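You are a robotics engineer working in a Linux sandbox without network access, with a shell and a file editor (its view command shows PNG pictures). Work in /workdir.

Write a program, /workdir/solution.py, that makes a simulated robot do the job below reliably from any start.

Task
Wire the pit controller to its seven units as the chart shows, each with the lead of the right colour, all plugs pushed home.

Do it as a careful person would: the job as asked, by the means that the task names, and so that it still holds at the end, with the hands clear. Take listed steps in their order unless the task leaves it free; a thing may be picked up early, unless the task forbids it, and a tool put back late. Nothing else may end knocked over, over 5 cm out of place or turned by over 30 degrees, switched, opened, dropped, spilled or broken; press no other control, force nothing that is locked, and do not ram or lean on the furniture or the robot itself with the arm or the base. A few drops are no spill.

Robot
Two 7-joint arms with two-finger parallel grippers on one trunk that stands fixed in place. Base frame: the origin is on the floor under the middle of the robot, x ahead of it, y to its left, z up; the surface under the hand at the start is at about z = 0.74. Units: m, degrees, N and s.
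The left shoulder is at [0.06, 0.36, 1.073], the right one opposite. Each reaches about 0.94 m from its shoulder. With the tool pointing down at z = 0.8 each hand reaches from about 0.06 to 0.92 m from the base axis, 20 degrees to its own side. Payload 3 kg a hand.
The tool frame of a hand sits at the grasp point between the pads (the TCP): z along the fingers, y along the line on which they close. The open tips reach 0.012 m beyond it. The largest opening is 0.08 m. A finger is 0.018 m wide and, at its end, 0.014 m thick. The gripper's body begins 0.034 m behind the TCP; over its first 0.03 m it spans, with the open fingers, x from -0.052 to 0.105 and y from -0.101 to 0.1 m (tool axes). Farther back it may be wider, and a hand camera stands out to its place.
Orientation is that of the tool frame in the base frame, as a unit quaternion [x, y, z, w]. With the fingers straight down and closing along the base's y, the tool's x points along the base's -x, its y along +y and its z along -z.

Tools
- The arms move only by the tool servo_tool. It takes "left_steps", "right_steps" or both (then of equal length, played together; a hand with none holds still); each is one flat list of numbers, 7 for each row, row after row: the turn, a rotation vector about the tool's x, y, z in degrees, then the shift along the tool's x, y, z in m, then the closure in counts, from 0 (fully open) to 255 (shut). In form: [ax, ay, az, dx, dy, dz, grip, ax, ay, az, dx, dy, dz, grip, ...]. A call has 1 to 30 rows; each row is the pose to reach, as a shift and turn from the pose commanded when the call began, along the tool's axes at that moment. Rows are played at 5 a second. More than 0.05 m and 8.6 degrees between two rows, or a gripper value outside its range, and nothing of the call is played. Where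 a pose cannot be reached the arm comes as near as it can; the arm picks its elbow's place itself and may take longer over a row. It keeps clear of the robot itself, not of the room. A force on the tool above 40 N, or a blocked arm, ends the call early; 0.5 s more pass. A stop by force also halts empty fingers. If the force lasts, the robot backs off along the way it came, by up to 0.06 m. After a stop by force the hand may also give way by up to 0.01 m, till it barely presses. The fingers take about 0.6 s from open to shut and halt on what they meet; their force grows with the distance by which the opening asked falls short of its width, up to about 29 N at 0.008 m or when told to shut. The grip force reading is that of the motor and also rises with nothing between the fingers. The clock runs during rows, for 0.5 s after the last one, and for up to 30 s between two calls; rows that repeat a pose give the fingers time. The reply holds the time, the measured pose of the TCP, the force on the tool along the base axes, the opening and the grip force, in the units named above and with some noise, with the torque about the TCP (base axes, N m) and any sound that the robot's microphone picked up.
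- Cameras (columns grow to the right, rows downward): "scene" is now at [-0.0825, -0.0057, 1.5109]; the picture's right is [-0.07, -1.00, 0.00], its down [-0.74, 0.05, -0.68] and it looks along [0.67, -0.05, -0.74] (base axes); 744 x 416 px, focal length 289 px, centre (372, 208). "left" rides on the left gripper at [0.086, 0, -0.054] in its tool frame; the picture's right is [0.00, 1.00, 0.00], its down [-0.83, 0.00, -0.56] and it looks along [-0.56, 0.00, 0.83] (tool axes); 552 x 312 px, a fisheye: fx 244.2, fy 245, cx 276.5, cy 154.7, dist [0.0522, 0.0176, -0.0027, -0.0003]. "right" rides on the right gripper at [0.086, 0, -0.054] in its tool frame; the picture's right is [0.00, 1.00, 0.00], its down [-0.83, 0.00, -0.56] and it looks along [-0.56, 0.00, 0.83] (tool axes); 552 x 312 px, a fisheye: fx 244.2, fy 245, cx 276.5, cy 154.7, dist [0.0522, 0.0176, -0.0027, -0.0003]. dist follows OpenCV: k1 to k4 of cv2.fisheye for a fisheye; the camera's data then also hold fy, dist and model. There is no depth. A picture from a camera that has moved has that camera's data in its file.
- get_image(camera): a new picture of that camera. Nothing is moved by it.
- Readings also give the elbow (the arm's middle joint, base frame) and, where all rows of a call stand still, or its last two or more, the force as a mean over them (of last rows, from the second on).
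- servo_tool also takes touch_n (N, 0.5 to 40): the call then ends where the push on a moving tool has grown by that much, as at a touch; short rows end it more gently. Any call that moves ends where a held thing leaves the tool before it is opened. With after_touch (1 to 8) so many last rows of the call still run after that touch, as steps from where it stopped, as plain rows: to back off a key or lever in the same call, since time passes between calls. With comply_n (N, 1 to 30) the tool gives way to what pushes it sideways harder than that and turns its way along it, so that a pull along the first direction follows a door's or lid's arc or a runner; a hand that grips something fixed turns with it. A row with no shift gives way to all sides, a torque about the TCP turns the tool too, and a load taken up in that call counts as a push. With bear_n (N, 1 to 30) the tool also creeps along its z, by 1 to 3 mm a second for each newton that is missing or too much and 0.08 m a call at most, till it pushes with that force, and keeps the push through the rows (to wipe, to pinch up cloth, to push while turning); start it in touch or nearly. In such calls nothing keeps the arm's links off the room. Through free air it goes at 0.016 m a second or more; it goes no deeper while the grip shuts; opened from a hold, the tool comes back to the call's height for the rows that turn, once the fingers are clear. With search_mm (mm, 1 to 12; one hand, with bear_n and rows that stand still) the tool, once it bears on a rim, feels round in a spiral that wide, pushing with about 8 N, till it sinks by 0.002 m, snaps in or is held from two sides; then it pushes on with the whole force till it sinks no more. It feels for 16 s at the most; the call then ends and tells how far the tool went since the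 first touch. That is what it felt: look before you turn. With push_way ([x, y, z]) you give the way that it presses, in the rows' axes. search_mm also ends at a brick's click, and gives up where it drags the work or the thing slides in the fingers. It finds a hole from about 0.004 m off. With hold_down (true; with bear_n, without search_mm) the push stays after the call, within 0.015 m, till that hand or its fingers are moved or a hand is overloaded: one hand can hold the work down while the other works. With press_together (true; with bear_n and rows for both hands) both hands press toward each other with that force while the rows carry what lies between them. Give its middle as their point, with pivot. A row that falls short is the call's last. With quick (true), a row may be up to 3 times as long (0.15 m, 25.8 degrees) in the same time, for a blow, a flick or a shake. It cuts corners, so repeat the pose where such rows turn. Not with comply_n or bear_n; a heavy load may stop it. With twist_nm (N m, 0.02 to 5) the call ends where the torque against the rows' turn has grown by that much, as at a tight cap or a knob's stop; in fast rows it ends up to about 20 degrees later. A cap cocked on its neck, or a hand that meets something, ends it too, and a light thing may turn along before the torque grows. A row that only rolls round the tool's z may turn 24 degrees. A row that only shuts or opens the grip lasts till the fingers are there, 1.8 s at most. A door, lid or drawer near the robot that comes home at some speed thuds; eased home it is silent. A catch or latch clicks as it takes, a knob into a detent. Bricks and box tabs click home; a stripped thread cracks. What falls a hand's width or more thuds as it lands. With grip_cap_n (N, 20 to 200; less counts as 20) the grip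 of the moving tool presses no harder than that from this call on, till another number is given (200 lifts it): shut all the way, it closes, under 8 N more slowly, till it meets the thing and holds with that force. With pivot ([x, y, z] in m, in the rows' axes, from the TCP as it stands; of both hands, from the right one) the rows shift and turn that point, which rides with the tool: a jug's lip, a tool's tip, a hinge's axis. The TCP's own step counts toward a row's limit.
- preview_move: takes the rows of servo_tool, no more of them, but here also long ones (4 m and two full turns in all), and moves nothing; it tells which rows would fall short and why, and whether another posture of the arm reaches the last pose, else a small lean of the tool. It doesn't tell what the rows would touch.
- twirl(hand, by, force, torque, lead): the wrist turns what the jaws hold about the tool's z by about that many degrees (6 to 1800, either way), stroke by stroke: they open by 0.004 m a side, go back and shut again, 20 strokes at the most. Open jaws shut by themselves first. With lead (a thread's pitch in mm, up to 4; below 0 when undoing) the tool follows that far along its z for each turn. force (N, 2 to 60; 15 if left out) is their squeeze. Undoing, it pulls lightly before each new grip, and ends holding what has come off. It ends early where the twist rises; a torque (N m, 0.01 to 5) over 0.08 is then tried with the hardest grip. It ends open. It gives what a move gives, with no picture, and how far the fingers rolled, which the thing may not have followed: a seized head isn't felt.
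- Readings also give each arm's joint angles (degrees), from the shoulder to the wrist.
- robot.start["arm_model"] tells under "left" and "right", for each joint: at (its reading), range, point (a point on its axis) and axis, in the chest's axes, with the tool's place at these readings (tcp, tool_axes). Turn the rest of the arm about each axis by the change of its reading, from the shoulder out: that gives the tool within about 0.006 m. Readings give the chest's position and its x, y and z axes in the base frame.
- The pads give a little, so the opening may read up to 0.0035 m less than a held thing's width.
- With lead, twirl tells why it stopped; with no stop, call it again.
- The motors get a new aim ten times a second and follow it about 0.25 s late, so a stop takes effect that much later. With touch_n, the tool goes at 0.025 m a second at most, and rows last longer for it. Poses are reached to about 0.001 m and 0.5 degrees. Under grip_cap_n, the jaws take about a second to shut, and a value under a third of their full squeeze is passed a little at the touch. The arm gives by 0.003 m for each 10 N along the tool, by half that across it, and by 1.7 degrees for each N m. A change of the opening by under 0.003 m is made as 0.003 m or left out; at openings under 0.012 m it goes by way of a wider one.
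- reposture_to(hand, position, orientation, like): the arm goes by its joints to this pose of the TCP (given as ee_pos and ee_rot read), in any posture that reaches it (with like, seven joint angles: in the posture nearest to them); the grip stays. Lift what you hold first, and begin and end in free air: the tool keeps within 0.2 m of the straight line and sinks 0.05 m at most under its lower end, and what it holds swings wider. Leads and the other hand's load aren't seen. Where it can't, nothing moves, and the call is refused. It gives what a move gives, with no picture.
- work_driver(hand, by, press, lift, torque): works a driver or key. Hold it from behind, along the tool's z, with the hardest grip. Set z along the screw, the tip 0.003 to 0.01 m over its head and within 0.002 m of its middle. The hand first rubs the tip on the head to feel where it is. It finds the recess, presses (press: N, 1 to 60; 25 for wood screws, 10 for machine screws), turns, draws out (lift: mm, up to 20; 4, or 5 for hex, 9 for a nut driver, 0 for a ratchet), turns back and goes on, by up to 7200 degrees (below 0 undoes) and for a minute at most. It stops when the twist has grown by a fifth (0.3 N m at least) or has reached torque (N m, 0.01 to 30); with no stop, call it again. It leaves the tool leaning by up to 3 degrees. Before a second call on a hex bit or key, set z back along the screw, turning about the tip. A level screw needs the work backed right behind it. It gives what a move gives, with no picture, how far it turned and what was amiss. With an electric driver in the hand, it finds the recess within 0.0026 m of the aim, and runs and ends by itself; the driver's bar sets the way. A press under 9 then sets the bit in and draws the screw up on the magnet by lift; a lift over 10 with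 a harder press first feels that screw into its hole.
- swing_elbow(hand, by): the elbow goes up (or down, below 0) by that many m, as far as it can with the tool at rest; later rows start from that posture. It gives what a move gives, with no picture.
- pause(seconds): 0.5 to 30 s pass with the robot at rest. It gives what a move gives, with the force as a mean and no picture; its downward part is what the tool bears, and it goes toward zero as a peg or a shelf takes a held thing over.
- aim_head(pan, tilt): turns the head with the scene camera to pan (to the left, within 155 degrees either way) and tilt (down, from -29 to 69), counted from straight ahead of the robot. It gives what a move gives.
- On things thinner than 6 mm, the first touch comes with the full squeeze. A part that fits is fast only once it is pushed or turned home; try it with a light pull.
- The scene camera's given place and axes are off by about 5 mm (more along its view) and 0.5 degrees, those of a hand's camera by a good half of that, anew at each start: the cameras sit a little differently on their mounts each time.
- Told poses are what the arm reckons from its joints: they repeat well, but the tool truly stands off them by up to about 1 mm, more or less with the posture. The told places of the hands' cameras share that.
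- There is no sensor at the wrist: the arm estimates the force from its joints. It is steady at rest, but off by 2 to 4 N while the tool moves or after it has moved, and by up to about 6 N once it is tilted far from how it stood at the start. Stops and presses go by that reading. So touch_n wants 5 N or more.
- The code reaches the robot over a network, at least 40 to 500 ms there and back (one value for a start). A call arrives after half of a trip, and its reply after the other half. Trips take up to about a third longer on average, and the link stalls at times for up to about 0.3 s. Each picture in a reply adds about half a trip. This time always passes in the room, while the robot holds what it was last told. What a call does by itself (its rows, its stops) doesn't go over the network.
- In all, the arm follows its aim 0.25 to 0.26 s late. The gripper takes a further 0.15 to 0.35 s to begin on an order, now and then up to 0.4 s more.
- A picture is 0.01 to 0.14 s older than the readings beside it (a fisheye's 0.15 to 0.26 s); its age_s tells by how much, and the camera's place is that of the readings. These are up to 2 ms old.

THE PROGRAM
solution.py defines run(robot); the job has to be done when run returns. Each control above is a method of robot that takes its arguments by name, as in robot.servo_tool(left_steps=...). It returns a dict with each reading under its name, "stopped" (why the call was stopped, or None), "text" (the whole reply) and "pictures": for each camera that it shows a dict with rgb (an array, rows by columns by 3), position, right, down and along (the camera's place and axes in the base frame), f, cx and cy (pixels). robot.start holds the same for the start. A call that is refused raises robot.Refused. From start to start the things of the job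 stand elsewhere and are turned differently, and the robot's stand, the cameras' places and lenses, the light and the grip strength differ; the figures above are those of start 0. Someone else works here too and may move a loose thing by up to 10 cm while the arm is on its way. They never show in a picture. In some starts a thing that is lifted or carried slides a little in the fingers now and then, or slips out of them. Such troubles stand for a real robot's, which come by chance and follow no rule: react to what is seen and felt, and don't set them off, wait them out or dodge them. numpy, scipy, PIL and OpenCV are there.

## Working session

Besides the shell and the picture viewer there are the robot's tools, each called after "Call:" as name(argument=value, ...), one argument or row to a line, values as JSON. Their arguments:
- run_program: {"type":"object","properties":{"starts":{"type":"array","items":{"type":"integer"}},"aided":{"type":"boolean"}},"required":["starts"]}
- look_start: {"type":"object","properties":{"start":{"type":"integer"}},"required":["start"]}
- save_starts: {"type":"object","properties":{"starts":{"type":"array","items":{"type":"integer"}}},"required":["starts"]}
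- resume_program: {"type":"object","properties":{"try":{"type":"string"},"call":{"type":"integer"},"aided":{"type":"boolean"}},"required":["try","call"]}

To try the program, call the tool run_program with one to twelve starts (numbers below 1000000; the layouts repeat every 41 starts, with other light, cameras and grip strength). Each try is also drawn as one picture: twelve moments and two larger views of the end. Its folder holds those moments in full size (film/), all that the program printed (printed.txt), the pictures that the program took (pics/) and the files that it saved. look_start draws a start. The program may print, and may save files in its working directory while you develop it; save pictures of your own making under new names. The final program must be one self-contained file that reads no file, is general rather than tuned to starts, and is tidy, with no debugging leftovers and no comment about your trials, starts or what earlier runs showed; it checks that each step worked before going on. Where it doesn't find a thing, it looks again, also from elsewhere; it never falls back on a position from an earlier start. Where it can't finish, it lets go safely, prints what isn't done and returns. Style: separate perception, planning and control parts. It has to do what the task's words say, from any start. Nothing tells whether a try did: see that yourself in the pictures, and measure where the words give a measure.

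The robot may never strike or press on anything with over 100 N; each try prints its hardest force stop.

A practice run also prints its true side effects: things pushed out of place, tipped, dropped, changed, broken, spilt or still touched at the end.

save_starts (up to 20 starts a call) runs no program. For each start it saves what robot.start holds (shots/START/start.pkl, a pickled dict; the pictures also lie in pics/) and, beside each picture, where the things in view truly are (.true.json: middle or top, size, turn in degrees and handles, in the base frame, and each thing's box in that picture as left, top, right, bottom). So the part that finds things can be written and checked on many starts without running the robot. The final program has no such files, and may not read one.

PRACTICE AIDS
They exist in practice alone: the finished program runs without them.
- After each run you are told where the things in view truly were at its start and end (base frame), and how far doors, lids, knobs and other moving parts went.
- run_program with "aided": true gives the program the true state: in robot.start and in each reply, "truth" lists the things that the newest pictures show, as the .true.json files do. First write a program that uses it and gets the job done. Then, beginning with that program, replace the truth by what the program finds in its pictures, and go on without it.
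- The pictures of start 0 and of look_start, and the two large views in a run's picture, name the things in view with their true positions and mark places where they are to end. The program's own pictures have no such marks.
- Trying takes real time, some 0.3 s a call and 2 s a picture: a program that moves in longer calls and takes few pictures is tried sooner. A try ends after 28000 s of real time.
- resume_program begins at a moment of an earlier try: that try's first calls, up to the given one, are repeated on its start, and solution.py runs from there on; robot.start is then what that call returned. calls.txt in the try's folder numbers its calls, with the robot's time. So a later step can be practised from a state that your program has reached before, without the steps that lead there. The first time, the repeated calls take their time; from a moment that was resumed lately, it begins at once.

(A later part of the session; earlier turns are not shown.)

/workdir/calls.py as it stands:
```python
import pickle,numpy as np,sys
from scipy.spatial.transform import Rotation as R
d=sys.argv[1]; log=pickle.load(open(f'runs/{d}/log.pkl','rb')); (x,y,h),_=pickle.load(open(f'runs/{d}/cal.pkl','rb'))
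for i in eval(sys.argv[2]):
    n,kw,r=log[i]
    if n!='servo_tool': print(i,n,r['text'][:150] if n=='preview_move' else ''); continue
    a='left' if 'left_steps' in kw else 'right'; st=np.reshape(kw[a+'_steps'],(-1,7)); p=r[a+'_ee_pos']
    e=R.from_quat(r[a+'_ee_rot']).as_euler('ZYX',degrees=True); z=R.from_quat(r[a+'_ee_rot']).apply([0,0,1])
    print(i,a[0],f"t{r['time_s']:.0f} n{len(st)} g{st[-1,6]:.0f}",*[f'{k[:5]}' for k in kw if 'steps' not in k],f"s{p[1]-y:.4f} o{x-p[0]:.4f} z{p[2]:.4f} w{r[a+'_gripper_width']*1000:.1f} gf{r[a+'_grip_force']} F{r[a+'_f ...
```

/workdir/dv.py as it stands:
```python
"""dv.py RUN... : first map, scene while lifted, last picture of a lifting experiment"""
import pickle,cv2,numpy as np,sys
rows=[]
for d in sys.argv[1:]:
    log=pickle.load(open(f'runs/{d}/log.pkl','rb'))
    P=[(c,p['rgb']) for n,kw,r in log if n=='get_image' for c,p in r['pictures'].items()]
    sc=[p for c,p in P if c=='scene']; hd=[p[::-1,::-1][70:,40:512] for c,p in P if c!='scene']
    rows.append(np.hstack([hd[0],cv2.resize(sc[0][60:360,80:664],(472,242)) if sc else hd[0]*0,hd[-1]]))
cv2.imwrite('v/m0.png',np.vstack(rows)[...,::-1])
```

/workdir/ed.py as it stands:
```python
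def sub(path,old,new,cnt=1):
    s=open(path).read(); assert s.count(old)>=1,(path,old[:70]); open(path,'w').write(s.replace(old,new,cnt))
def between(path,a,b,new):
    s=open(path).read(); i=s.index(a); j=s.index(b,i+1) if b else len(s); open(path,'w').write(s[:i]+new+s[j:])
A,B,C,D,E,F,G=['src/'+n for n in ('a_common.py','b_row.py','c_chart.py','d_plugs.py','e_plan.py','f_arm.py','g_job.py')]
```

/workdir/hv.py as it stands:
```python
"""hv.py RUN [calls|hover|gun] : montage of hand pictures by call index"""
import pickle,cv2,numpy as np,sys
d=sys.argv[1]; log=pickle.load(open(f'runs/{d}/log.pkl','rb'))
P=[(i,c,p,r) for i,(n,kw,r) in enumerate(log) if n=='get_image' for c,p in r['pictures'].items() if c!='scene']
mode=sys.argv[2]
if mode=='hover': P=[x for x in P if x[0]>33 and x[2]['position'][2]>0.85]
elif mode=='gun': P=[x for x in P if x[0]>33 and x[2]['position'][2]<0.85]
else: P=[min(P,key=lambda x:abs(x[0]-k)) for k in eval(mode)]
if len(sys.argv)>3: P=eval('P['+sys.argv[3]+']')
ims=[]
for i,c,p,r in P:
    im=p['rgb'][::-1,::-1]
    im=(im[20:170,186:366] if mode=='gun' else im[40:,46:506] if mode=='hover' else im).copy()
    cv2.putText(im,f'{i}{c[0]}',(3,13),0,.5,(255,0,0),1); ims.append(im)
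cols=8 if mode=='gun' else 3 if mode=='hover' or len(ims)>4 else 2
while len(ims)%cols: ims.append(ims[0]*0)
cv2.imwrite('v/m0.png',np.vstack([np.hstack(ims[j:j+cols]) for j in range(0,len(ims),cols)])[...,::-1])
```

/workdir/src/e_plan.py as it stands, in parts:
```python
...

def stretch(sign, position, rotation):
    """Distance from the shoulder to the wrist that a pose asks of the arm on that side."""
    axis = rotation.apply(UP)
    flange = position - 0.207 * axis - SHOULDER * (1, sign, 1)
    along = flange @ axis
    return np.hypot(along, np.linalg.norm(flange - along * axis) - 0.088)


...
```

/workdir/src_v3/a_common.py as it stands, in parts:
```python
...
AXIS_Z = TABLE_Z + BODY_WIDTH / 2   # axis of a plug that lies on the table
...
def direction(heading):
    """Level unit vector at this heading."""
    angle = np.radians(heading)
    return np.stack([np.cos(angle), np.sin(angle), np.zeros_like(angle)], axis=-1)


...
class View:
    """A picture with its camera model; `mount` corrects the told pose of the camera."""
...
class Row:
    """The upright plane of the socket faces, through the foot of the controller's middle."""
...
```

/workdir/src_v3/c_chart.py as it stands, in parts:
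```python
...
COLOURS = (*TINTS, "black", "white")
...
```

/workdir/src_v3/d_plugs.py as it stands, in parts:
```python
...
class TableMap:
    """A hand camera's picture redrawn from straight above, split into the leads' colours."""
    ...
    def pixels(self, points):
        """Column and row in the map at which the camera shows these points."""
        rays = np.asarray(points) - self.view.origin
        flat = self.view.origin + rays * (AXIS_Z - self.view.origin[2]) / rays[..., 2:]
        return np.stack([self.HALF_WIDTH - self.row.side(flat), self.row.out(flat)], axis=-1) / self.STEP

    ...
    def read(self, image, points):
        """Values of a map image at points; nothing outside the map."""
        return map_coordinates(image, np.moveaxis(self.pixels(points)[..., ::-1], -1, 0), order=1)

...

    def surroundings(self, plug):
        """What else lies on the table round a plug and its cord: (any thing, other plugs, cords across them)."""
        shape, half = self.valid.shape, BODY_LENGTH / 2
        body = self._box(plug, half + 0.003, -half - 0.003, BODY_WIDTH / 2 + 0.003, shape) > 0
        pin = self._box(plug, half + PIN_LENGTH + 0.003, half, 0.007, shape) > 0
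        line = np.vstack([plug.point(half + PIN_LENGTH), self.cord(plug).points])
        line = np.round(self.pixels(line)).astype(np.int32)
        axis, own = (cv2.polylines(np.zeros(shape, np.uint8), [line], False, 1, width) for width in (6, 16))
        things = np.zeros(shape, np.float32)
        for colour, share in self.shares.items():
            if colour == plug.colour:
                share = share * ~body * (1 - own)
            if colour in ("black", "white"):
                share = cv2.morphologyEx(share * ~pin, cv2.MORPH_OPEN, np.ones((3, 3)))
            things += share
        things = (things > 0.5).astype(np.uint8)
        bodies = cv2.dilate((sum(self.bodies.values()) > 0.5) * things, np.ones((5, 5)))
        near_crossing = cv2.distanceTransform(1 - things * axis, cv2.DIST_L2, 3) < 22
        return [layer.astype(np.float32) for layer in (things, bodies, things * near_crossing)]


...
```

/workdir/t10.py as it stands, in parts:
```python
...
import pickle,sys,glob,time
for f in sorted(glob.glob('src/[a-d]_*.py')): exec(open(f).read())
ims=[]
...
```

Call:
resume_program(
  try="012_start77",
  call=354,
)

```text
start 77: the program ran to its end; ended at 1082 s after 18 calls; force stops 0; side effects: none; picture: runs/016_start77/film.png
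truly, at the start (base frame, m): black lead middle [0.455, 0.044, 0.743]; black plug middle [0.572, 0.116, 0.747], turned -70.0 degrees; black plug middle [0.59, 0.065, 0.747], turned -70.0 degrees; red lead middle [0.425, -0.206, 0.743]; red plug middle [0.539, -0.135, 0.747], turned -67.0 degrees; red plug middle [0.562, -0.184, 0.747], turned -71.0 degrees; yellow lead middle [0.477, 0.281, 0.744]; yellow plug middle [0.604, 0.331, 0.747], turned -80.0 degrees; yellow plug middle [0.613, 0.278, 0.748], turned -85.0 degrees; purple lead middle [0.396, -0.418, 0.743]; purple plug middle [0.513, -0.346, 0.747], turned -67.0 degrees; purple plug middle [0.526, -0.389, 0.747], turned -71.0 degrees; green lead middle [0.447, -0.291, 0.743]; green plug middle [0.564, -0.238, 0.747], turned -76.0 degrees; green plug middle [0.576, -0.29, 0.747], turned -81.0 degrees; blue lead middle [0.499, 0.247, 0.745]
truly, at the end (base frame, m): black lead middle [0.571, 0.202, 0.759]; black plug middle [0.671, 0.36, 0.78], turned -89.0 degrees; black plug middle [0.671, 0.047, 0.78], turned -90.0 degrees; red lead middle [0.556, 0.135, 0.76]; red plug middle [0.671, 0.26, 0.78], turned -90.0 degrees; red plug middle [0.671, 0.011, 0.78], turned -90.0 degrees; yellow lead middle [0.505, 0.202, 0.751]; yellow plug middle [0.539, 0.361, 0.747], turned -27.0 degrees; yellow plug middle [0.557, 0.203, 0.761], turned -61.0 degrees; purple lead middle [0.543, -0.134, 0.758]; purple plug middle [0.671, -0.061, 0.78], turned -90.0 degrees; green lead middle [0.557, -0.154, 0.757]; green plug middle [0.663, -0.025, 0.78], turned -90.0 degrees; green plug middle [0.663, -0.28, 0.78], turned -90.0 degrees; blue lead middle [0.483, -0.241, 0.748]; blue plug middle [0.474, -0.141, 0.75], turned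 23.0 degrees
[True, True] 0.013 0.37 -0.089
```

```bash
cd /workdir && python3 dv.py 014_start55 015_start55 016_start77
```

```text
(no output)
```

View /workdir/v/m0.png

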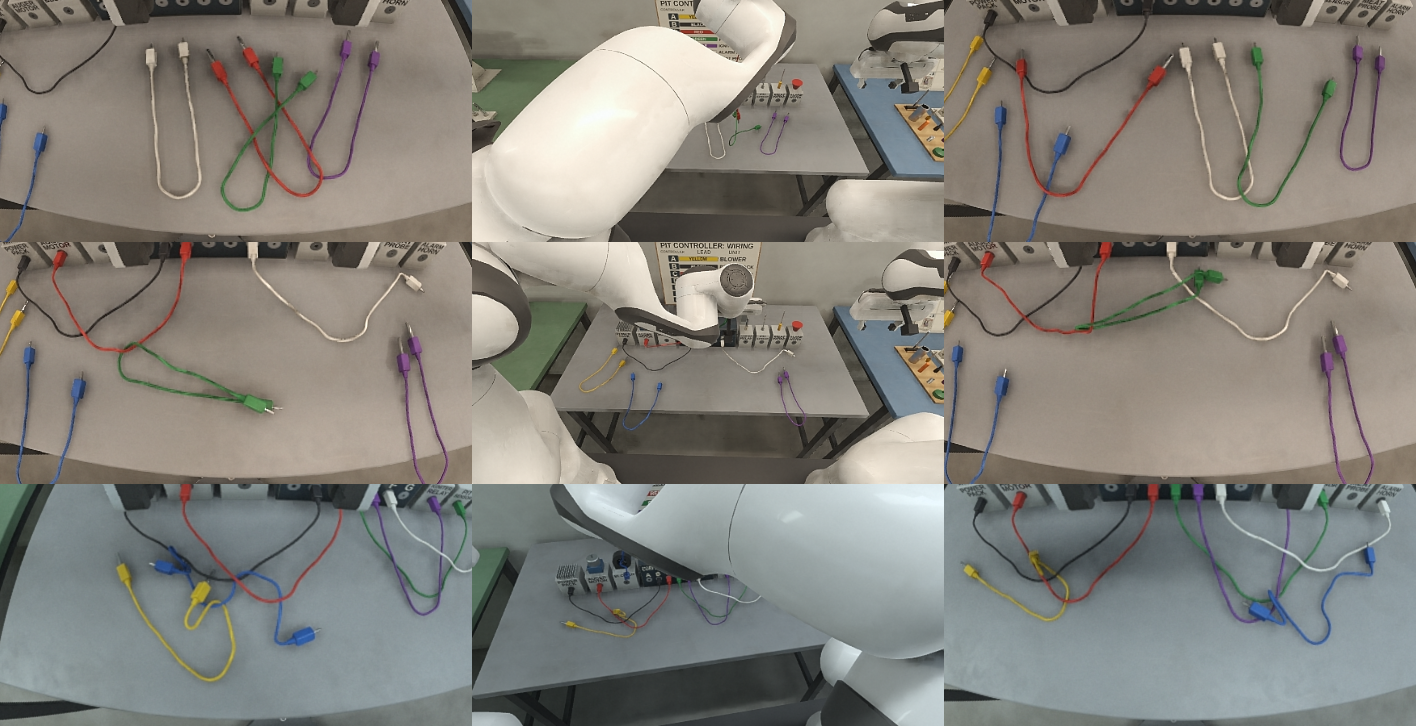

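```bash
cd /workdir && python3 calls.py 015_start55 "range(18,31)" | grep -v preview | cut -c1-130; python3 calls.py 016_start77 "range(8,17)" | cut -c1-130; grep -n snap runs/015_start55/calls.txt | tail -3; sed -n '250,258p' runs/015_start55/calls.txt | cut -c1-200
```

```text
18 l t776 n13 g0 s-0.0573 o0.2438 z0.9183 w79.9 gf0.1 F[-0.5, -0.5, 0.9]  
19 get_image 
21 l t782 n16 g147 s-0.0741 o0.2457 z0.8021 w34.3 gf0.1 F[-0.2, -0.6, 2.4]  
22 l t785 n10 g147 touch s-0.0740 o0.2450 z0.7576 w34.3 gf0.1 F[-0.3, 0.1, 0.8]  
23 l t787 n3 g255 s-0.0740 o0.2452 z0.7567 w14.6 gf25.5 F[0.7, 0.0, 0.3]  
24 l t788 n1 g255 s-0.0740 o0.2455 z0.7622 w14.6 gf25.9 F[0.6, 0.2, -0.2]  
25 l t802 n24 g255 touch s-0.0719 o0.1540 z1.0625 w14.6 gf26.2 F[3.9, 3.2, -5.0]   the force on the tool changed by as much as was
26 get_image 
27 l t805 n27 g255 touch s-0.0848 o0.1434 z1.0788 w15.1 gf26.3 F[4.5, 5.2, -7.7]   the force on the tool changed by as much as was
28 l t812 n30 g255 touch s-0.0493 o0.1300 z0.9383 w14.9 gf26.1 F[0.8, 0.4, -0.2]  
29 l t814 n3 g147 s-0.0492 o0.1300 z0.9383 w33.8 gf0.1 F[0.7, 0.6, -0.1]  
30 l t816 n6 g0 s-0.0881 o0.2146 z1.0044 w79.9 gf0.0 F[0.6, 0.7, 0.4]  
8 r t1000 n10 g166 touch s0.1125 o0.2356 z0.7574 w28.2 gf0.1 F[-1.2, -1.1, 0.4]  
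9 r t1002 n3 g255 s0.1124 o0.2356 z0.7574 w19.6 gf43.4 F[-1.3, -1.0, 0.4]  
10 r t1003 n1 g255 s0.1122 o0.2355 z0.7625 w19.6 gf43.1 F[-1.3, -0.3, -1.8]  
11 r t1027 n21 g255 touch s0.1115 o0.1704 z1.3191 w19.5 gf43.3 F[0.8, 0.4, -2.3]  
12 get_image 
13 r t1067 n25 g255 touch s-0.3489 o0.1382 z0.8003 w19.5 gf42.8 F[-0.9, -0.2, 0.6]  
14 r t1070 n11 g255 touch s-0.3487 o0.1085 z0.7579 w19.5 gf43.1 F[-1.2, -1.3, 0.0]  
15 r t1072 n3 g166 s-0.3486 o0.1086 z0.7579 w27.6 gf0.1 F[-1.2, -1.4, -0.1]  
16 r t1078 n3 g166 touch s-0.3493 o0.1091 z0.8903 w27.6 gf0.0 F[0.2, -0.8, -1.9]  
250 698.9 s servo_tool
251 720.4 s servo_tool
252 720.8 s get_image
253 724.2 s servo_tool
254 730.6 s servo_tool
255 733.2 s servo_tool
256 736.4 s servo_tool
257 737.9 s servo_tool
258 739.8 s servo_tool
```

```bash
cd /workdir && ./tr.sh 012_start50 all | grep -n -E "red|green" | head -14 | cut -c1-190; cat ins.py | head -30
```

```text
1:(black red green white purple blue yellow)
9:134 red(s-.114 o.127 h19 q.80)>[s.114 o.130 z.747] shif r d13 V z4 c.11 to s.112 o.135
10:148 red(s-.175 o.076 h-35 q.77)>S.036 plug r d26 z4 c.49
11:163 red(s.118 o.135 h56 q.73)>S.285 _insert!w14.0 [s.285 o.041 z.791]  STOP _carry!w14.0 [s.285 o.041 z.791]  STOP plug l d26 z2 c.00 FAIL
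12:192 red(s.284 o.017 h1 q.67)>S.285 w.0 plug l d26 z4 c.20 FAIL
13:200 red(s.285 o.017 h1 q.65)>S.285 w.0 shif l d26 z4 c1.68 to s.250 o.090 FAIL
14:210 red(s.285 o.017 h1 q.66)>S.285 w.0 shif l d58 turn-15 V z1 c1.73 to s.250 o.090 FAIL
15:220 red(s.285 o.017 h1 q.65)>S.285 w.0 shif l d118 V z1 c1.95 to s.250 o.090 FAIL
16:230 red(s.284 o.017 h1 q.66)>S.285 w.0 shif l d70 turn-15 V z1 c1.86 to s.250 o.090 FAIL
17:240 red(s.284 o.017 h1 q.65)>S.285 w.0 shif l d130 V z1 c2.03 to s.250 o.090 FAIL
18:250 red(s.284 o.017 h1 q.65)>S.285 w.0 shif l d94 turn-15 V z1 c2.08 to s.250 o.090 FAIL
19:260 red(s.285 o.017 h1 q.65)>S.285 w2.5 _carry!w2.5 [s.183 o.166 z.775]  STOP shif l d190 V z1 c2.48 to s.250 o.090 FAIL
20:274 red(s.281 o.016 h-1 q.66)>S.285 w2.8 _carry!w2.7 [s.214 o.130 z.774]  STOP shif l d142 V z1 c2.09 to s.250 o.090 FAIL
21:288 red(s.282 o.017 h-2 q.67)>S.285 w.0 shif l d58 turn-30 V z1 c3.74 to s.250 o.090 FAIL
import pickle,numpy as np,sys,re
allrows='all' in sys.argv
for d in [a for a in sys.argv[1:] if a!='all']:
    log=pickle.load(open(f'runs/{d}/log.pkl','rb')); (x,y,h),_=pickle.load(open(f'runs/{d}/cal.pkl','rb'))
    col=None; out=[]; n=0
    for l in open(f'runs/{d}/trace.txt'):
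        m=re.search(r' _find (\w+).*?h(\S+)',l)
        if m: col=m[1]; hd=m[2]
        m=re.match(r'(\d+)-(\d+) t\d+ _insert (\w+) G\(d(\d+) turn(\S+).* z(\S+) c\S+ (\S+) -> (\w+)',l)
        if not m: continue
        a=m[3]; s=f'{m[1]} {col[:3]} {a[0]} h{hd} t{m[5]} z{m[6]}:'; p0=np.array(log[int(m[1])-2][2][a+'_ee_pos']); k=0
        for i in range(int(m[1]),int(m[2])+1):
            nn,kw,r=log[i]
            if nn!='servo_tool' or not('touch_n' in kw or 'bear_n' in kw): continue
            p=r[a+'_ee_pos']; go=(x-p[0])-(p[1]-y)*np.radians(h); k+=1
            s+=f" {'S' if 'search_mm' in kw else 'T' if 'touch_n' in kw else 'P'}{go*1000-int(m[4]):.1f}"+(f"({r["time_s"]-log[i-1][2]["time_s"]:.0f}s {(p[1]-p0[1])*1000:.1f},{(p[2]-p0[2])*1000:.1f})" if 'search_mm' in kw else '')+('*' if 'snap' in (r.get('heard') or '') else '')
        n+=1
        if allrows or k>3 or m[8]!='True': out.append(s)
    print(d,n)
    for i in range(0,len(out),2): print('  '+' | '.join(f'{o:66s}' for o in out[i:i+2]))
```

```bash
cd /workdir && python3 calls.py 012_start50 "range(168,192)" | cut -c1-125; python3 ins.py 012_start50 012_start44 012_start55 012_start77 012_start46 012_start59 012_start67 012_start78 | sed -E 's/ +/ /g' | cut -c1-330
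```

```text
168 l t430 n10 g159 touch s0.1061 o0.1424 z0.7571 w30.4 gf0.0 F[-1.4, 1.4, 0.9]  
169 l t432 n3 g255 s0.1063 o0.1423 z0.7570 w14.1 gf42.2 F[-1.2, 1.3, 1.1]  
170 l t433 n1 g255 s0.1064 o0.1424 z0.7622 w14.1 gf42.2 F[0.7, 1.9, 0.7]  
171 l t454 n20 g255 touch s0.2856 o0.0641 z0.7899 w14.0 gf42.2 F[-0.6, 1.9, 1.7]  
172 get_image 
173 l t455 n11 g255 touch s0.2851 o0.0564 z0.7895 w14.0 gf42.2 F[-2.2, 0.4, -1.6]   the force on the tool changed by as much 
174 l t462 n5 g255 bear_ push_ searc s0.2854 o0.0472 z0.7851 w14.0 gf42.0 F[-3.5, 0.8, -0.2]   it sank and bears again, or is
175 l t464 n8 g255 bear_ push_ s0.2852 o0.0466 z0.7853 w14.0 gf42.5 F[-23.8, 2.8, 6.0]  
176 l t470 n22 g255 bear_ push_ s0.2849 o0.0463 z0.7850 w14.0 gf42.2 F[-31.6, 3.5, 11.5]  
177 l t471 n5 g255 bear_ push_ s0.2850 o0.0462 z0.7853 w14.0 gf41.8 F[-3.3, -0.1, -3.0]  
178 l t476 n22 g255 bear_ push_ s0.2849 o0.0454 z0.7855 w14.0 gf42.2 F[-28.9, 1.8, 5.9]  
179 l t478 n5 g255 bear_ push_ s0.2850 o0.0454 z0.7855 w14.0 gf41.3 F[-3.6, -1.4, -1.4]  
180 l t483 n22 g255 bear_ push_ s0.2850 o0.0452 z0.7856 w14.0 gf41.6 F[-29.1, 2.3, 6.0]  
181 l t485 n5 g255 bear_ push_ s0.2851 o0.0453 z0.7853 w14.0 gf42.2 F[-9.4, -0.2, 5.2]  
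182 l t490 n22 g255 bear_ push_ s0.2851 o0.0452 z0.7852 w14.0 gf41.5 F[-31.4, 1.1, 11.0]  
183 l t492 n5 g255 bear_ push_ s0.2852 o0.0452 z0.7858 w14.0 gf41.8 F[-4.7, -1.0, -4.5]  
184 l t497 n22 g255 bear_ push_ s0.2853 o0.0442 z0.7862 w14.0 gf41.4 F[-30.3, 0.4, 1.2]  
185 l t498 n5 g255 bear_ push_ s0.2859 o0.0444 z0.7907 w14.0 gf41.7 F[-5.3, -1.3, -10.5]  
186 l t503 n22 g255 bear_ push_ s0.2856 o0.0406 z0.7912 w14.0 gf42.0 F[-30.5, 0.3, -3.8]  
187 l t505 n7 g255 s0.2853 o0.0412 z0.7912 w14.0 gf42.2 F[3.3, 0.6, -2.7]   the force on the tool passed its limit at 50 N (t
188 l t507 n11 g255 touch s0.2852 o0.0412 z0.7912 w14.0 gf42.4 F[2.8, -1.2, -1.2]   the force on the tool changed by as much 
189 l t508 n7 g255 touch s0.2853 o0.0418 z0.7900 w14.0 gf42.3 F[-2.3, 1.8, -0.4]   the force on the tool changed by as much a
190 l t510 n3 g159 s0.2857 o0.0426 z0.7905 w30.0 gf0.1 F[-1.8, 0.6, 1.6]  
191 l t514 n3 g159 touch s0.2863 o0.0413 z0.8903 w30.0 gf0.1 F[-1.5, 1.4, 0.1]  
012_start50 16
 110 bla l h9 t0 z2: T22.3 S13.2(4s -1.1,1.0) P11.9 P1.1* | 173 red l h56 t0 z2: T30.6 S21.4(7s -0.2,-4.8) P20.8 P20.5 P20.4 P19.6 P19.6 P19.4 P19.5 P19.4 P19.4 P18.4 P18.6 P14.8
 348 whi r hite(s-0.191 t0 z2: T11.7 S8.5(17s -1.1,2.2) P8.2 P7.0 P7.1 P3.9 P3.9 P-1.9* | 386 gre r h-109 t0 z4: T22.1 S13.7(18s -0.4,-3.2) P13.3 P13.0 P13.1 P13.0 P13.1 P13.0 P13.1 P13.0 P13.1 P13.0 P13.3 P13.0
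 460 gre r h-83 t0 z2: T24.5 S14.1(18s 0.1,2.7) P13.8 P13.6 P13.7 P13.2 P13.6 P13.2 P13.3 P12.9 P13.0 P12.9 P13.6 P13.2
012_start44 19
 132 whi r hite(s-0.003 t0 z2: T14.1 S10.0(13s -1.4,2.9) P9.4 P9.2 P9.2 P-0.3* | 225 blu r h-15 t0 z2: T12.9 S9.0(7s 0.2,1.2) P8.0 P7.0 P7.1 P3.3 P3.4 P-0.9*
 339 yel l h-16 t0 z4: T24.8 S24.5(17s -2.4,5.8) P24.0 P23.0 P23.2 P21.3 P21.6 P18.4 P18.8 P13.6 P13.9 P10.7 P11.1 P-12.2 | 367 yel l h32 t0 z4: T27.3 S27.0(17s -6.5,-1.1) P26.6 P25.3 P25.4 P24.5 P24.7 P22.1 P22.6 P18.0 P18.5 P15.6 P16.1 P-11.4
 415 yel l h-73 t0 z2: T29.7 S28.9(17s -6.8,-1.3) P25.1 P-0.3 P-0.2 P-6.5 | 438 yel l h-128 t0 z2: T29.7 S29.4(17s -1.5,5.6) P28.8 P26.9 P27.3 P24.5 P24.9 P18.9 P19.1 P-5.5
 462 yel l h-138 t0 z-0: T32.0 S27.9(17s 3.3,5.1) P24.7 P-3.6 | 481 yel l h-152 t0 z-0: T19.5 S10.7(3s -0.1,0.0) P2.7 P-3.5* 
012_start55 13
 235 whi r hite(s-0.017 t0 z2: T13.5 S6.9(3s -0.5,1.2) P5.6 P-2.6* | 466 pur r h69 t0 z2: T29.8 S11.8(5s -0.6,-0.6) P6.4 P-0.9* 
012_start77 12
 699 yel l h-122 t0 z2: T32.2 S25.9(6s -1.7,2.9) P25.6 P25.1 P25.2 P22.0 P21.9 P1.8*
012_start46 14
 163 red r h31 t0 z2: T27.3 S11.1(3s 0.7,0.5) P10.4 P-0.8* | 261 pur r h-81 t20 z2: T29.3 S12.4(4s -0.3,-0.3) P2.4 P0.6* 
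 310 pur r h108 t-20 z2: T27.6 S21.3(17s 0.7,3.8) P20.8 P20.2 P20.5 P19.8 P19.9 P15.7 P15.7 P-5.4* | 425 blu l h43 t0 z2: T11.8 S3.9(7s -1.0,0.7) P3.3 P-1.1* 
012_start59 14
012_start67 14
 337 whi r hite(s-0.187 t0 z2: T14.4 S6.8(6s -1.1,-2.6) P5.9 P4.4 P4.4 P4.1 P4.1 P3.7 P3.8 P3.6 P3.6 P3.5 P3.0 P-3.5* | 434 yel r h-14 t0 z2: T18.4 S11.1(18s -1.2,-0.4) P2.8 P-0.2* 
 453 yel l h67 t-10 z2: T18.4 S12.2(3s -0.6,0.1) P10.7 P8.7 P8.7 P-1.6*
012_start78 15
 73 bla l h-6 t10 z2: T31.1 S18.9(6s -1.0,-1.6) P14.1 P-1.8 P-1.7 P-4.0 | 194 red l h23 t0 z2: T29.7 S10.9(4s -1.5,1.3) P2.5 P-2.0* 
 242 gre r h37 t0 z2: T10.3 S5.0(18s 0.8,-0.5) P4.9 P4.4 P4.3 P-2.9 P-2.6 P-4.5*
```

```bash
cd /workdir && ./tr.sh 012_start50 all | grep -E "green" | head -8 | cut -c1-150; python3 calls.py 012_start50 "[380,381,382,383,384,386,387,388,389,390,392,394,396,398,399,400]" | cut -c1-110;  python3 ins.py all 012_start59 012_start46 | tr '|' '\n' | grep -E "gre|whi|blu" | sed -E 's/ +/ /g' | cut -c1-70; python3 hv.py 012_start50 "[376,385,405,450,459,479]"
```

```text
(black red green white purple blue yellow)
(white green purple blue yellow)
361 green(s-.097 o.236 h-109 q.90)>S.000 _insert!w14.4 [s-.000 o.060 z.798] plug r d26 z4 c.41 FAIL
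405 green(s-.095 o.233 h-99 q.94)>S.000 shif r d6 turn165 V z4 c1.13 to s-.050 o.150
435 green(s-.047 o.147 h-83 q.92)>S.000 _insert!w14.6 [s-.003 o.061 z.792] plug r d26 z2 c.00 FAIL
479 green(s-.044 o.143 h-74 q.94)>S.000 _holds!w14.6 [s-.001 o.064 z.790] plug r d26 turn10 z2 c1.13 FAIL
509 green(s-.044 o.137 h-66 q.97)>S.000 shif r d13 V z4 c.34 to s-.000 o.135
539 green(s-.029 o.123 h-38 q.62)>S-.255 shif r d13 turn-30 V z4 c1.11 to s-.138 o.150
380 r t942 n19 g159 s-0.0842 o0.2320 z0.8048 w29.7 gf0.1 F[-0.7, 0.6, 0.6]  
381 r t945 n10 g159 touch s-0.0851 o0.2324 z0.7598 w29.7 gf0.0 F[0.8, -0.3, -0.7]  
382 r t947 n3 g255 s-0.0852 o0.2324 z0.7596 w14.6 gf41.5 F[0.8, -0.1, -0.6]  
383 r t948 n1 g255 s-0.0852 o0.2324 z0.7648 w14.6 gf42.3 F[0.1, -0.6, -1.3]  
384 r t965 n26 g255 touch s-0.0006 o0.0643 z0.7918 w14.6 gf41.9 F[0.4, 0.0, -2.9]  
386 r t968 n11 g255 touch s-0.0003 o0.0481 z0.7917 w14.6 gf41.5 F[0.1, 0.9, -3.8]   the force on the tool chan
387 r t985 n5 g255 bear_ push_ searc s-0.0010 o0.0397 z0.7886 w14.4 gf42.2 F[-8.6, -2.3, 5.5]   [0.0036, -0.00
388 r t988 n8 g255 bear_ push_ s-0.0004 o0.0393 z0.7878 w14.4 gf42.0 F[-22.3, -4.4, 9.8]  
389 r t993 n22 g255 bear_ push_ s-0.0003 o0.0390 z0.7870 w14.4 gf41.3 F[-30.9, -5.0, 11.6]  
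390 r t994 n5 g255 bear_ push_ s-0.0003 o0.0391 z0.7872 w14.4 gf42.5 F[-6.2, -0.6, -0.6]  
392 r t1001 n5 g255 bear_ push_ s-0.0001 o0.0391 z0.7873 w14.4 gf42.1 F[-6.1, -0.8, -0.8]  
394 r t1008 n5 g255 bear_ push_ s-0.0000 o0.0391 z0.7871 w14.4 gf41.9 F[-4.4, -1.1, 1.6]  
396 r t1015 n5 g255 bear_ push_ s0.0001 o0.0391 z0.7880 w14.4 gf42.0 F[-5.8, 0.4, -6.0]  
398 r t1022 n5 g255 bear_ push_ s0.0002 o0.0393 z0.7944 w14.4 gf42.2 F[-5.6, 2.0, -11.5]  
399 r t1027 n22 g255 bear_ push_ s0.0006 o0.0390 z0.7944 w14.4 gf42.3 F[-32.5, -3.0, -6.0]  
400 r t1029 n7 g255 s-0.0001 o0.0598 z0.7977 w14.4 gf41.7 F[0.7, 1.8, -4.6]  
 257 gre r h4 t0 z2: T12.0 S5.4(3s -0.4,0.1) P0.5* 
 272 gre r h-1 t0 z2: T14.8 S5.8(4s -0.9,0.5) P1.1* 
 352 whi l hite(s0.012 t0 z2: T13.8 S5.8(3s -0.1,0.0) P0.9* 
 369 whi r hite(s-0.186 t0 z2: T13.6 S7.8(3s -0.3,0.2) P2.7* 
 458 blu l h52 t0 z2: T14.4 S6.0(3s 1.5,0.7) P1.1* 
 475 blu r h-108 t0 z2: T12.2 S5.9(3s 0.2,0.0) P1.2* 
 201 gre r h10 t0 z2: T13.6 S5.3(10s -1.5,-0.2) P0.5* 
 216 gre r h3 t0 z2: T13.4 S5.9(3s -0.7,0.1) P1.2* 
 349 whi l hite(s0.021 t0 z2: T11.9 S4.5(9s -1.3,0.9) P0.1* 
 366 whi r hite(s-0.184 t0 z2: T11.1 S3.9(9s -0.9,0.5) P-0.7* 
 425 blu l h43 t0 z2: T11.8 S3.9(7s -1.0,0.7) P3.3 P-1.1* 
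 443 blu r h-76 t0 z2: T14.7 S6.1(3s -0.9,0.0) P1.2* 
```

View /workdir/v/m0.png

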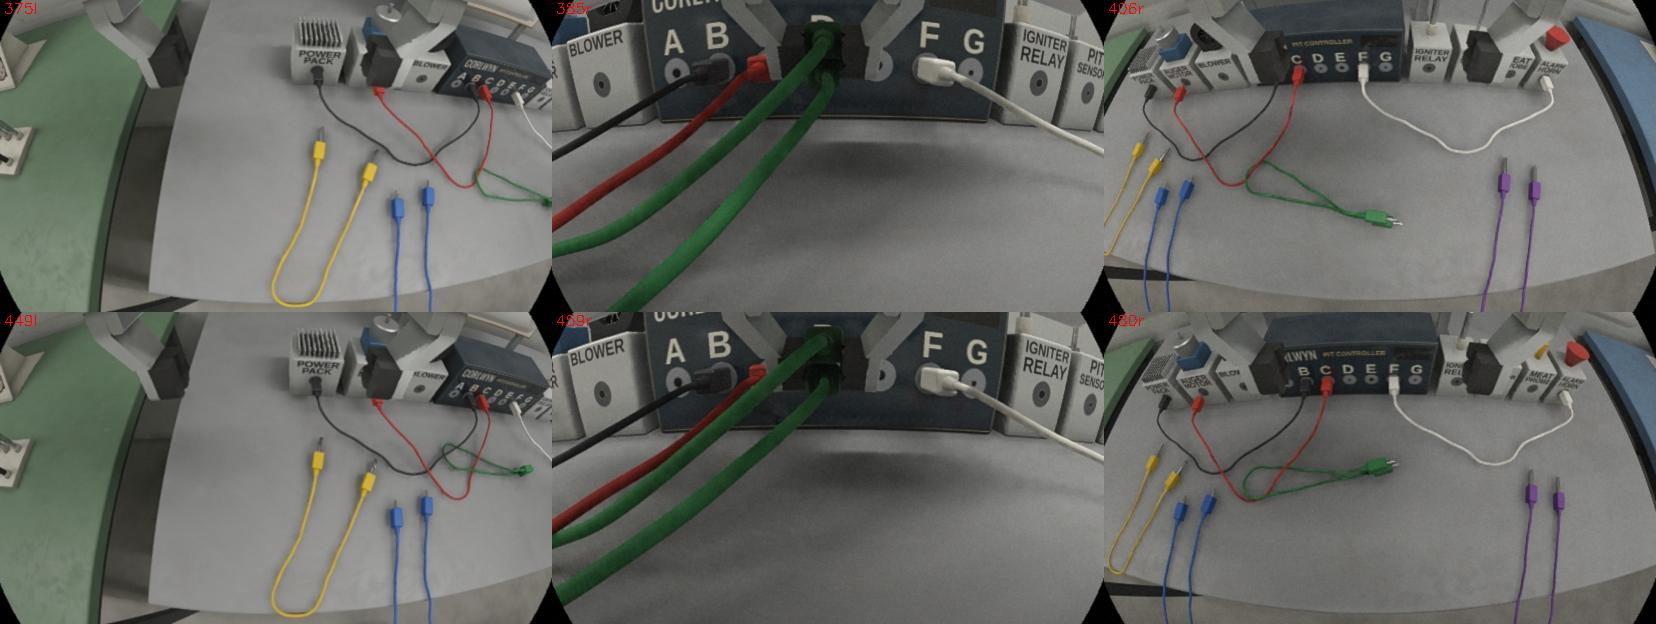

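```bash
cd /workdir && python3 - <<'E'
from ed import *
sub(D,'''    def surroundings(self, plug):''','''    def _strands(self, colour):
        """Mask of the stretches of a lead that are too long to be pins or specks."""
        mask = cv2.morphologyEx((self.shares[colour] > 0.5).astype(np.uint8), cv2.MORPH_OPEN, np.ones((2, 2)))
        _, labels, boxes, _ = cv2.connectedComponentsWithStats(mask)
        return mask * (np.hypot(boxes[:, 2], boxes[:, 3]) * self.STEP > 0.04)[labels]

    def crossings(self, colour):
        """Mask of the places where a lead has another one on both sides, or lies on both sides of one."""
        def between(mask):
            reaches = [np.round(length * direction(heading)[:2]).astype(int)
                       for heading in range(0, 180, 15) for length in (5, 8, 12)]
            return np.any([np.roll(mask, reach, (0, 1)) & np.roll(mask, -reach, (0, 1)) for reach in reaches], axis=0)

        own = self._strands(colour)
        round_own = between(own)
        others = [self._strands(other) for other in COLOURS if other != colour]
        return np.any([own & between(other) | other & round_own for other in others], axis=0)

    def surroundings(self, plug):''')
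E
cat > t11.py <<'E'
"""t11.py RUN... crossings in wide looks"""
import pickle,sys,glob,time
for f in sorted(glob.glob('src/[a-d]_*.py')): exec(open(f).read())
ims=[]
for a in sys.argv[1:]:
    d,k=a.split(':'); k=int(k)
    log=pickle.load(open(f'runs/{d}/log.pkl','rb')); rw,m=pickle.load(open(f'runs/{d}/cal.pkl','rb')); row=Row(*rw)
    i,c,p=min([(i,c,p) for i,(n,kw,r) in enumerate(log) if n=='get_image' and i>33 for c,p in r['pictures'].items() if p['position'][2]>1.03],key=lambda x:abs(x[0]-k))
    v=View(p,m[c]); T=TableMap(v,row); im=np.clip(T.rgb,0,255).astype(np.uint8).copy(); s=''
    for col in COLOURS:
        t=time.time(); x=T.crossings(col); dt=time.time()-t
        if x.any(): s+=f' {col[:3]}{x.sum()}'
        im[x]=(255,0,255)
    im=cv2.resize(im[:,80:1080],None,fx=.55,fy=.55,interpolation=cv2.INTER_AREA)
    cv2.putText(im,f'{d[9:]}:{i}{s}',(3,186),0,.45,(0,0,0),3); cv2.putText(im,f'{d[9:]}:{i}{s}',(3,186),0,.45,(255,255,255),1); ims.append(im)
print(dt)
while len(ims)%3: ims.append(ims[0]*0)
cv2.imwrite('v/m0.png',np.vstack([np.hstack(ims[j:j+3]) for j in range(0,len(ims),3)])[...,::-1])
E
python3 t11.py $(for s in 44 46 50 59 67 78; do for k in 35 180 400; do echo 012_start$s:$k; done; done)
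```

```text
0.039916038513183594
```

View /workdir/v/m0.png

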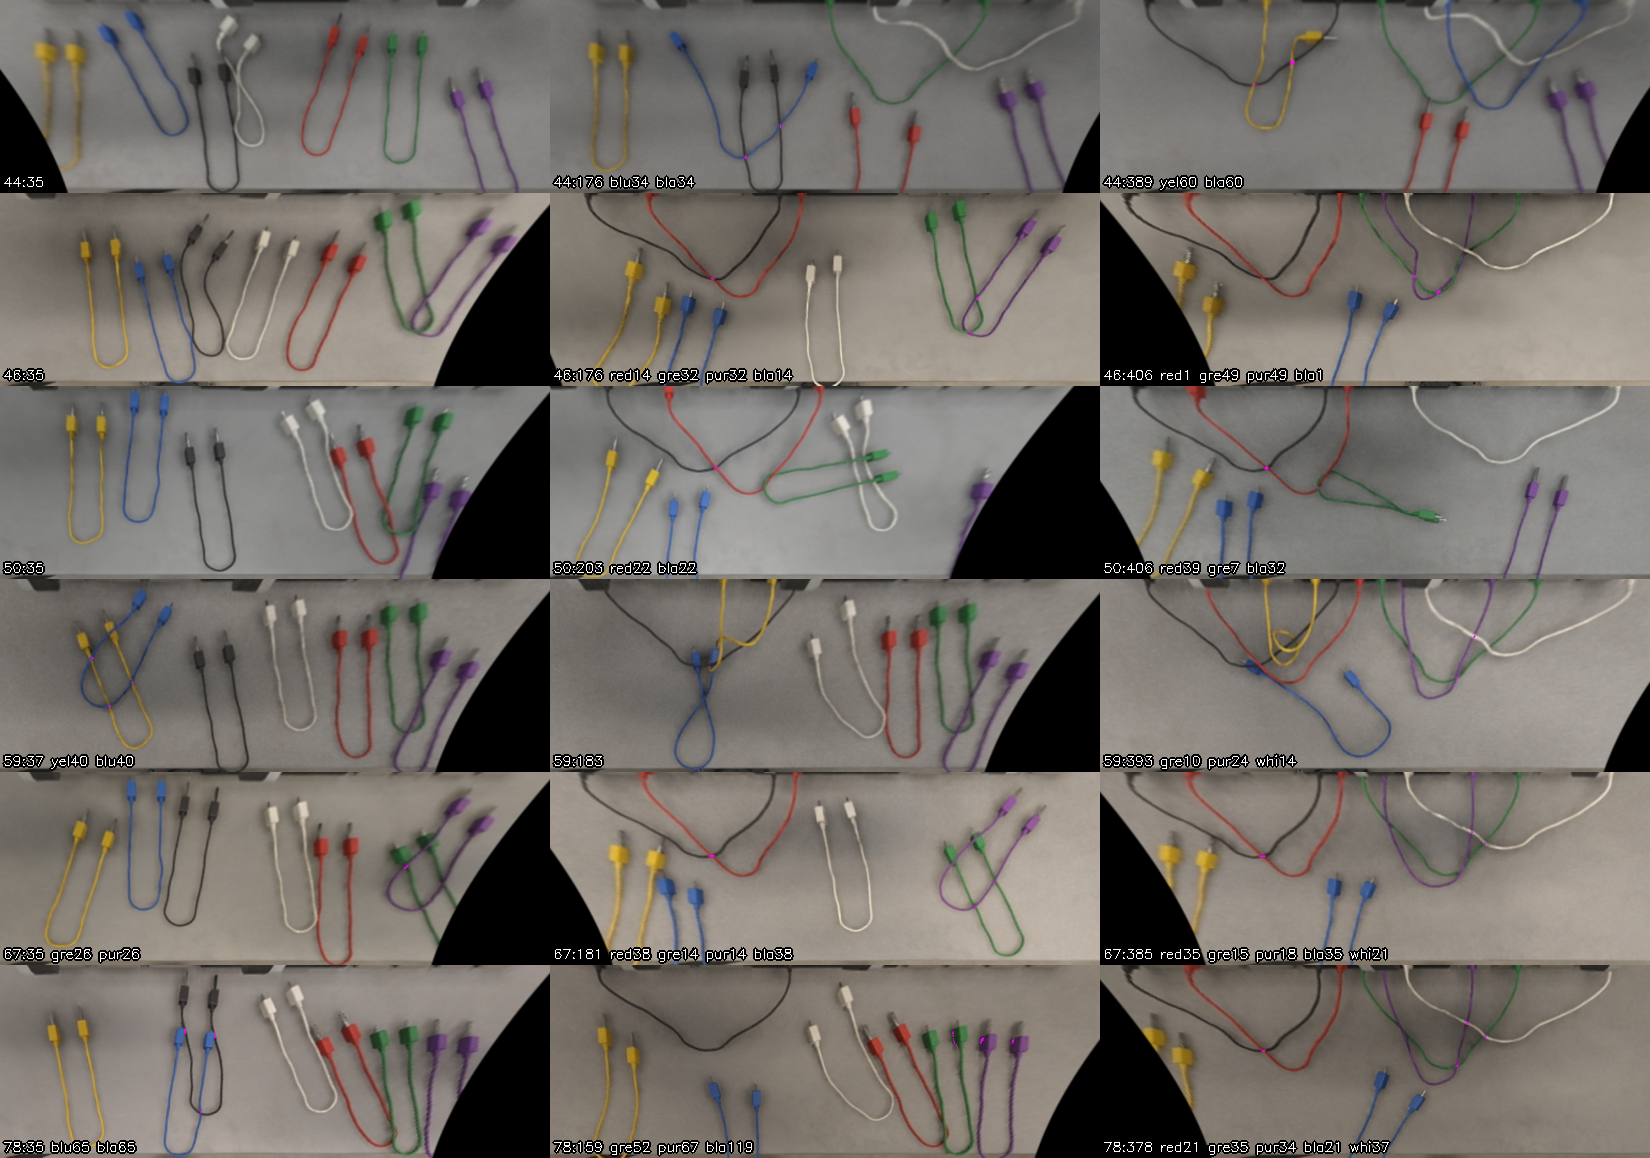

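```bash
cd /workdir && python3 - <<'E'
from ed import *
between(D,'    def _strands(self','    def surroundings','''    def _strands(self, colour):
        """Mask of the stretches of a lead that are too long to be pins or specks."""
        mask = (self.shares[colour] > 0.4).astype(np.uint8)
        if colour in ("black", "white"):
            mask = cv2.morphologyEx(mask, cv2.MORPH_OPEN, np.ones((3, 3)))
        _, labels, boxes, _ = cv2.connectedComponentsWithStats(mask)
        return mask * (np.hypot(boxes[:, 2], boxes[:, 3]) * self.STEP > 0.04)[labels]

    def contacts(self, colour):
        """Mask of the places where other leads touch or cross a lead."""
        near = cv2.distanceTransform(1 - self._strands(colour), cv2.DIST_L2, 3) * self.STEP < 0.007
        return near & np.any([self._strands(other) for other in COLOURS if other != colour], axis=0)

''')
sub('t11.py','T.crossings(col)','T.contacts(col)')
E
python3 t11.py $(for s in 46 50 59 78; do for k in 35 180 400; do echo 012_start$s:$k; done; done)
```

```text
0.012461185455322266
```

View /workdir/v/m0.png

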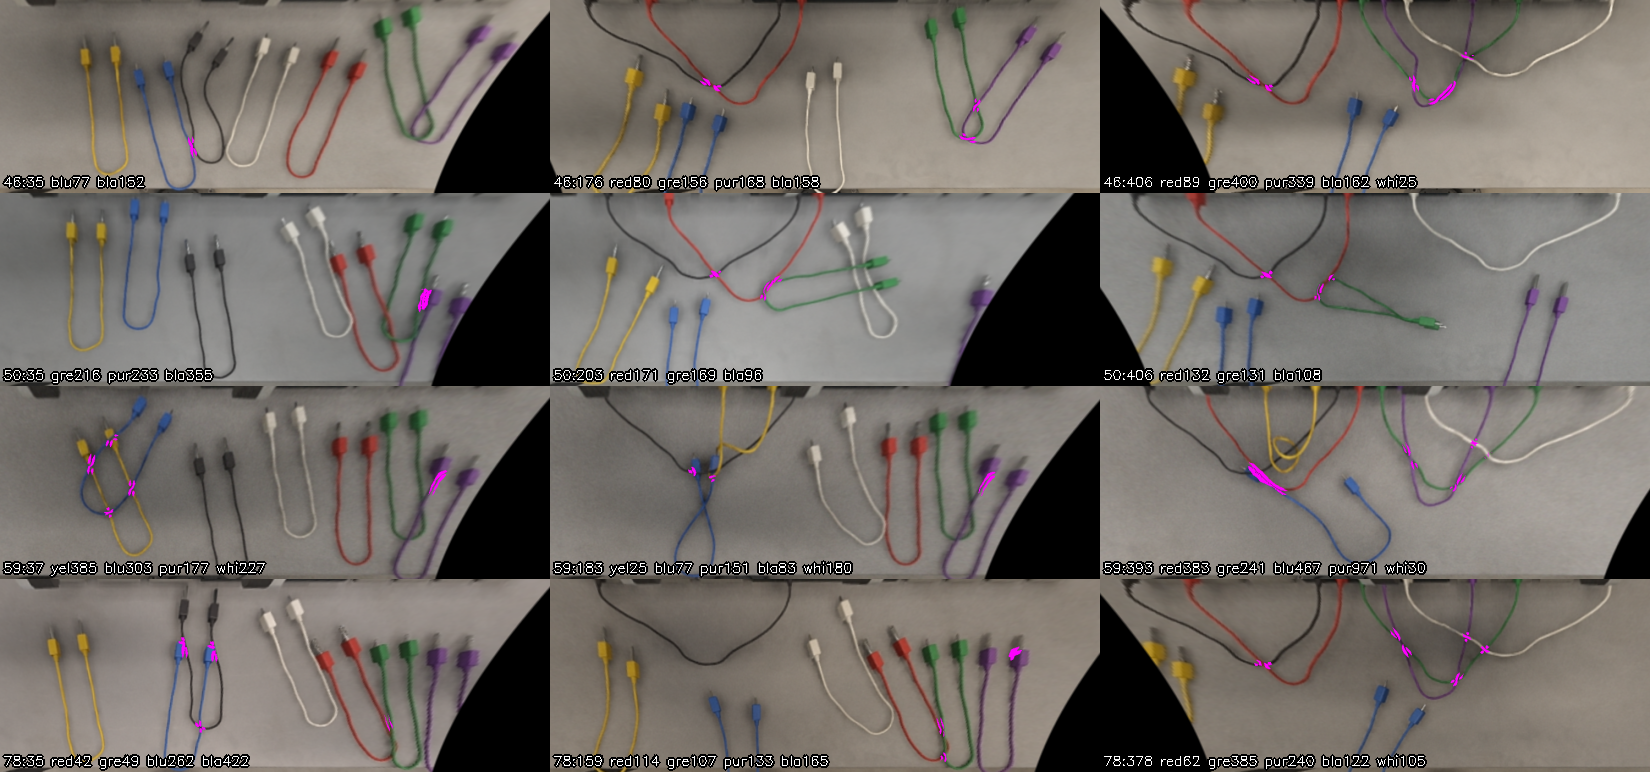

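```bash
cd /workdir && grep -n -A22 "^def colour_shares" src/*.py | cut -d- -f3- ; grep -n -B1 -A8 "^TINTS" src/*.py | cut -d- -f3-; cat > t12.py <<'E'
"""t12.py RUN:call ... shares as pictures"""
import pickle,sys,glob,time
for f in sorted(glob.glob('src/[a-d]_*.py')): exec(open(f).read())
ims=[]
PAL=dict(red=(255,0,0),green=(0,200,0),blue=(0,80,255),yellow=(255,220,0),purple=(200,0,255),black=(0,0,0),white=(255,255,255))
for a in sys.argv[1:]:
    d,k=a.split(':'); k=int(k)
    log=pickle.load(open(f'runs/{d}/log.pkl','rb')); rw,m=pickle.load(open(f'runs/{d}/cal.pkl','rb')); row=Row(*rw)
    i,c,p=min([(i,c,p) for i,(n,kw,r) in enumerate(log) if n=='get_image' and i>33 for c,p in r['pictures'].items() if p['position'][2]>1.03],key=lambda x:abs(x[0]-k))
    v=View(p,m[c]); T=TableMap(v,row); im=np.full(T.rgb.shape,128.)*T.valid[...,None]; im2=im.copy()
    for col in COLOURS: im+=T.shares[col][...,None]*(np.array(PAL[col])-128); im2[T._strands(col)>0]=PAL[col]
    cx=int(np.clip(T.pixels(np.r_[v.origin[:2],AXIS_Z])[0],400,760))
    ims.append(np.clip(np.hstack([im[:330,cx-400:cx+400],im2[:330,cx-400:cx+400]]),0,255).astype(np.uint8))
cv2.imwrite('v/m0.png',cv2.resize(np.vstack(ims),None,fx=.8,fy=.8,interpolation=cv2.INTER_AREA)[...,::-1])
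E
python3 t12.py 012_start50:203 012_start59:393 012_start44:35
```

```text
src/c_chart.py:19:def colour_shares(relative):
    """Share (0 to 1) of each lead colour in pixels given relative to a neutral ground."""
    hue, saturation, _ = cv2.split(cv2.cvtColor(relative.astype(np.float32), cv2.COLOR_RGB2HSV))
    level = grey(relative)
    tinted = ramp(np.ptp(relative, axis=-1), 0.06, 0.14)
    shares = {name: tinted * ramp(saturation / full, 0.3, 0.7) * ramp(abs(wrap(hue - centre)), 34.0, 22.0)
              for name, (centre, full) in TINTS.items()}
    neutral = 1 - tinted * ramp(saturation, 0.12, 0.25)
    shares["black"] = neutral * ramp(level, 0.72, 0.55)
    shares["white"] = neutral * ramp(level, 1.17, 1.33)
    return shares


def locate_chart(view, row, step=0.002):
    """Side, height and distance (`out`) of the first letter tile of the chart, or None."""
    side, drop = np.meshgrid(np.arange(-0.045, 0.02, step),
                             np.arange(-0.02, len(PORTS) * CHART_LINE_PITCH - 0.012, step))
    pattern = np.ones(side.shape, np.float32)
    for line in range(len(PORTS)):
        across, down = abs(side), abs(drop - line * CHART_LINE_PITCH)
        pattern[(across < CHART_TILE[0] / 2) & (down < CHART_TILE[1] / 2)] = 0.0
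        pattern[(across < 0.008) & (down < 0.008)] = 0.45
    pattern = cv2.GaussianBlur(pattern, (0, 0), 0.8)

src/c_chart.py:5:TINTS = {"red": (3.0, 0.65), "yellow": (48.0, 0.74), "green": (134.0, 0.46),    # hue, saturation
         "blue": (218.0, 0.65), "purple": (276.0, 0.44)}
COLOURS = (*TINTS, "black", "white")

CHART_LINE_PITCH = 0.0332
CHART_TILE = (0.040, 0.026)         # the dark tile that bears a port's letter
CHART_BAR = (0.028, 0.180)          # the colour bar and the unit's name,
CHART_NAME = (0.190, 0.343)         # as distances from the middle of the tile
```

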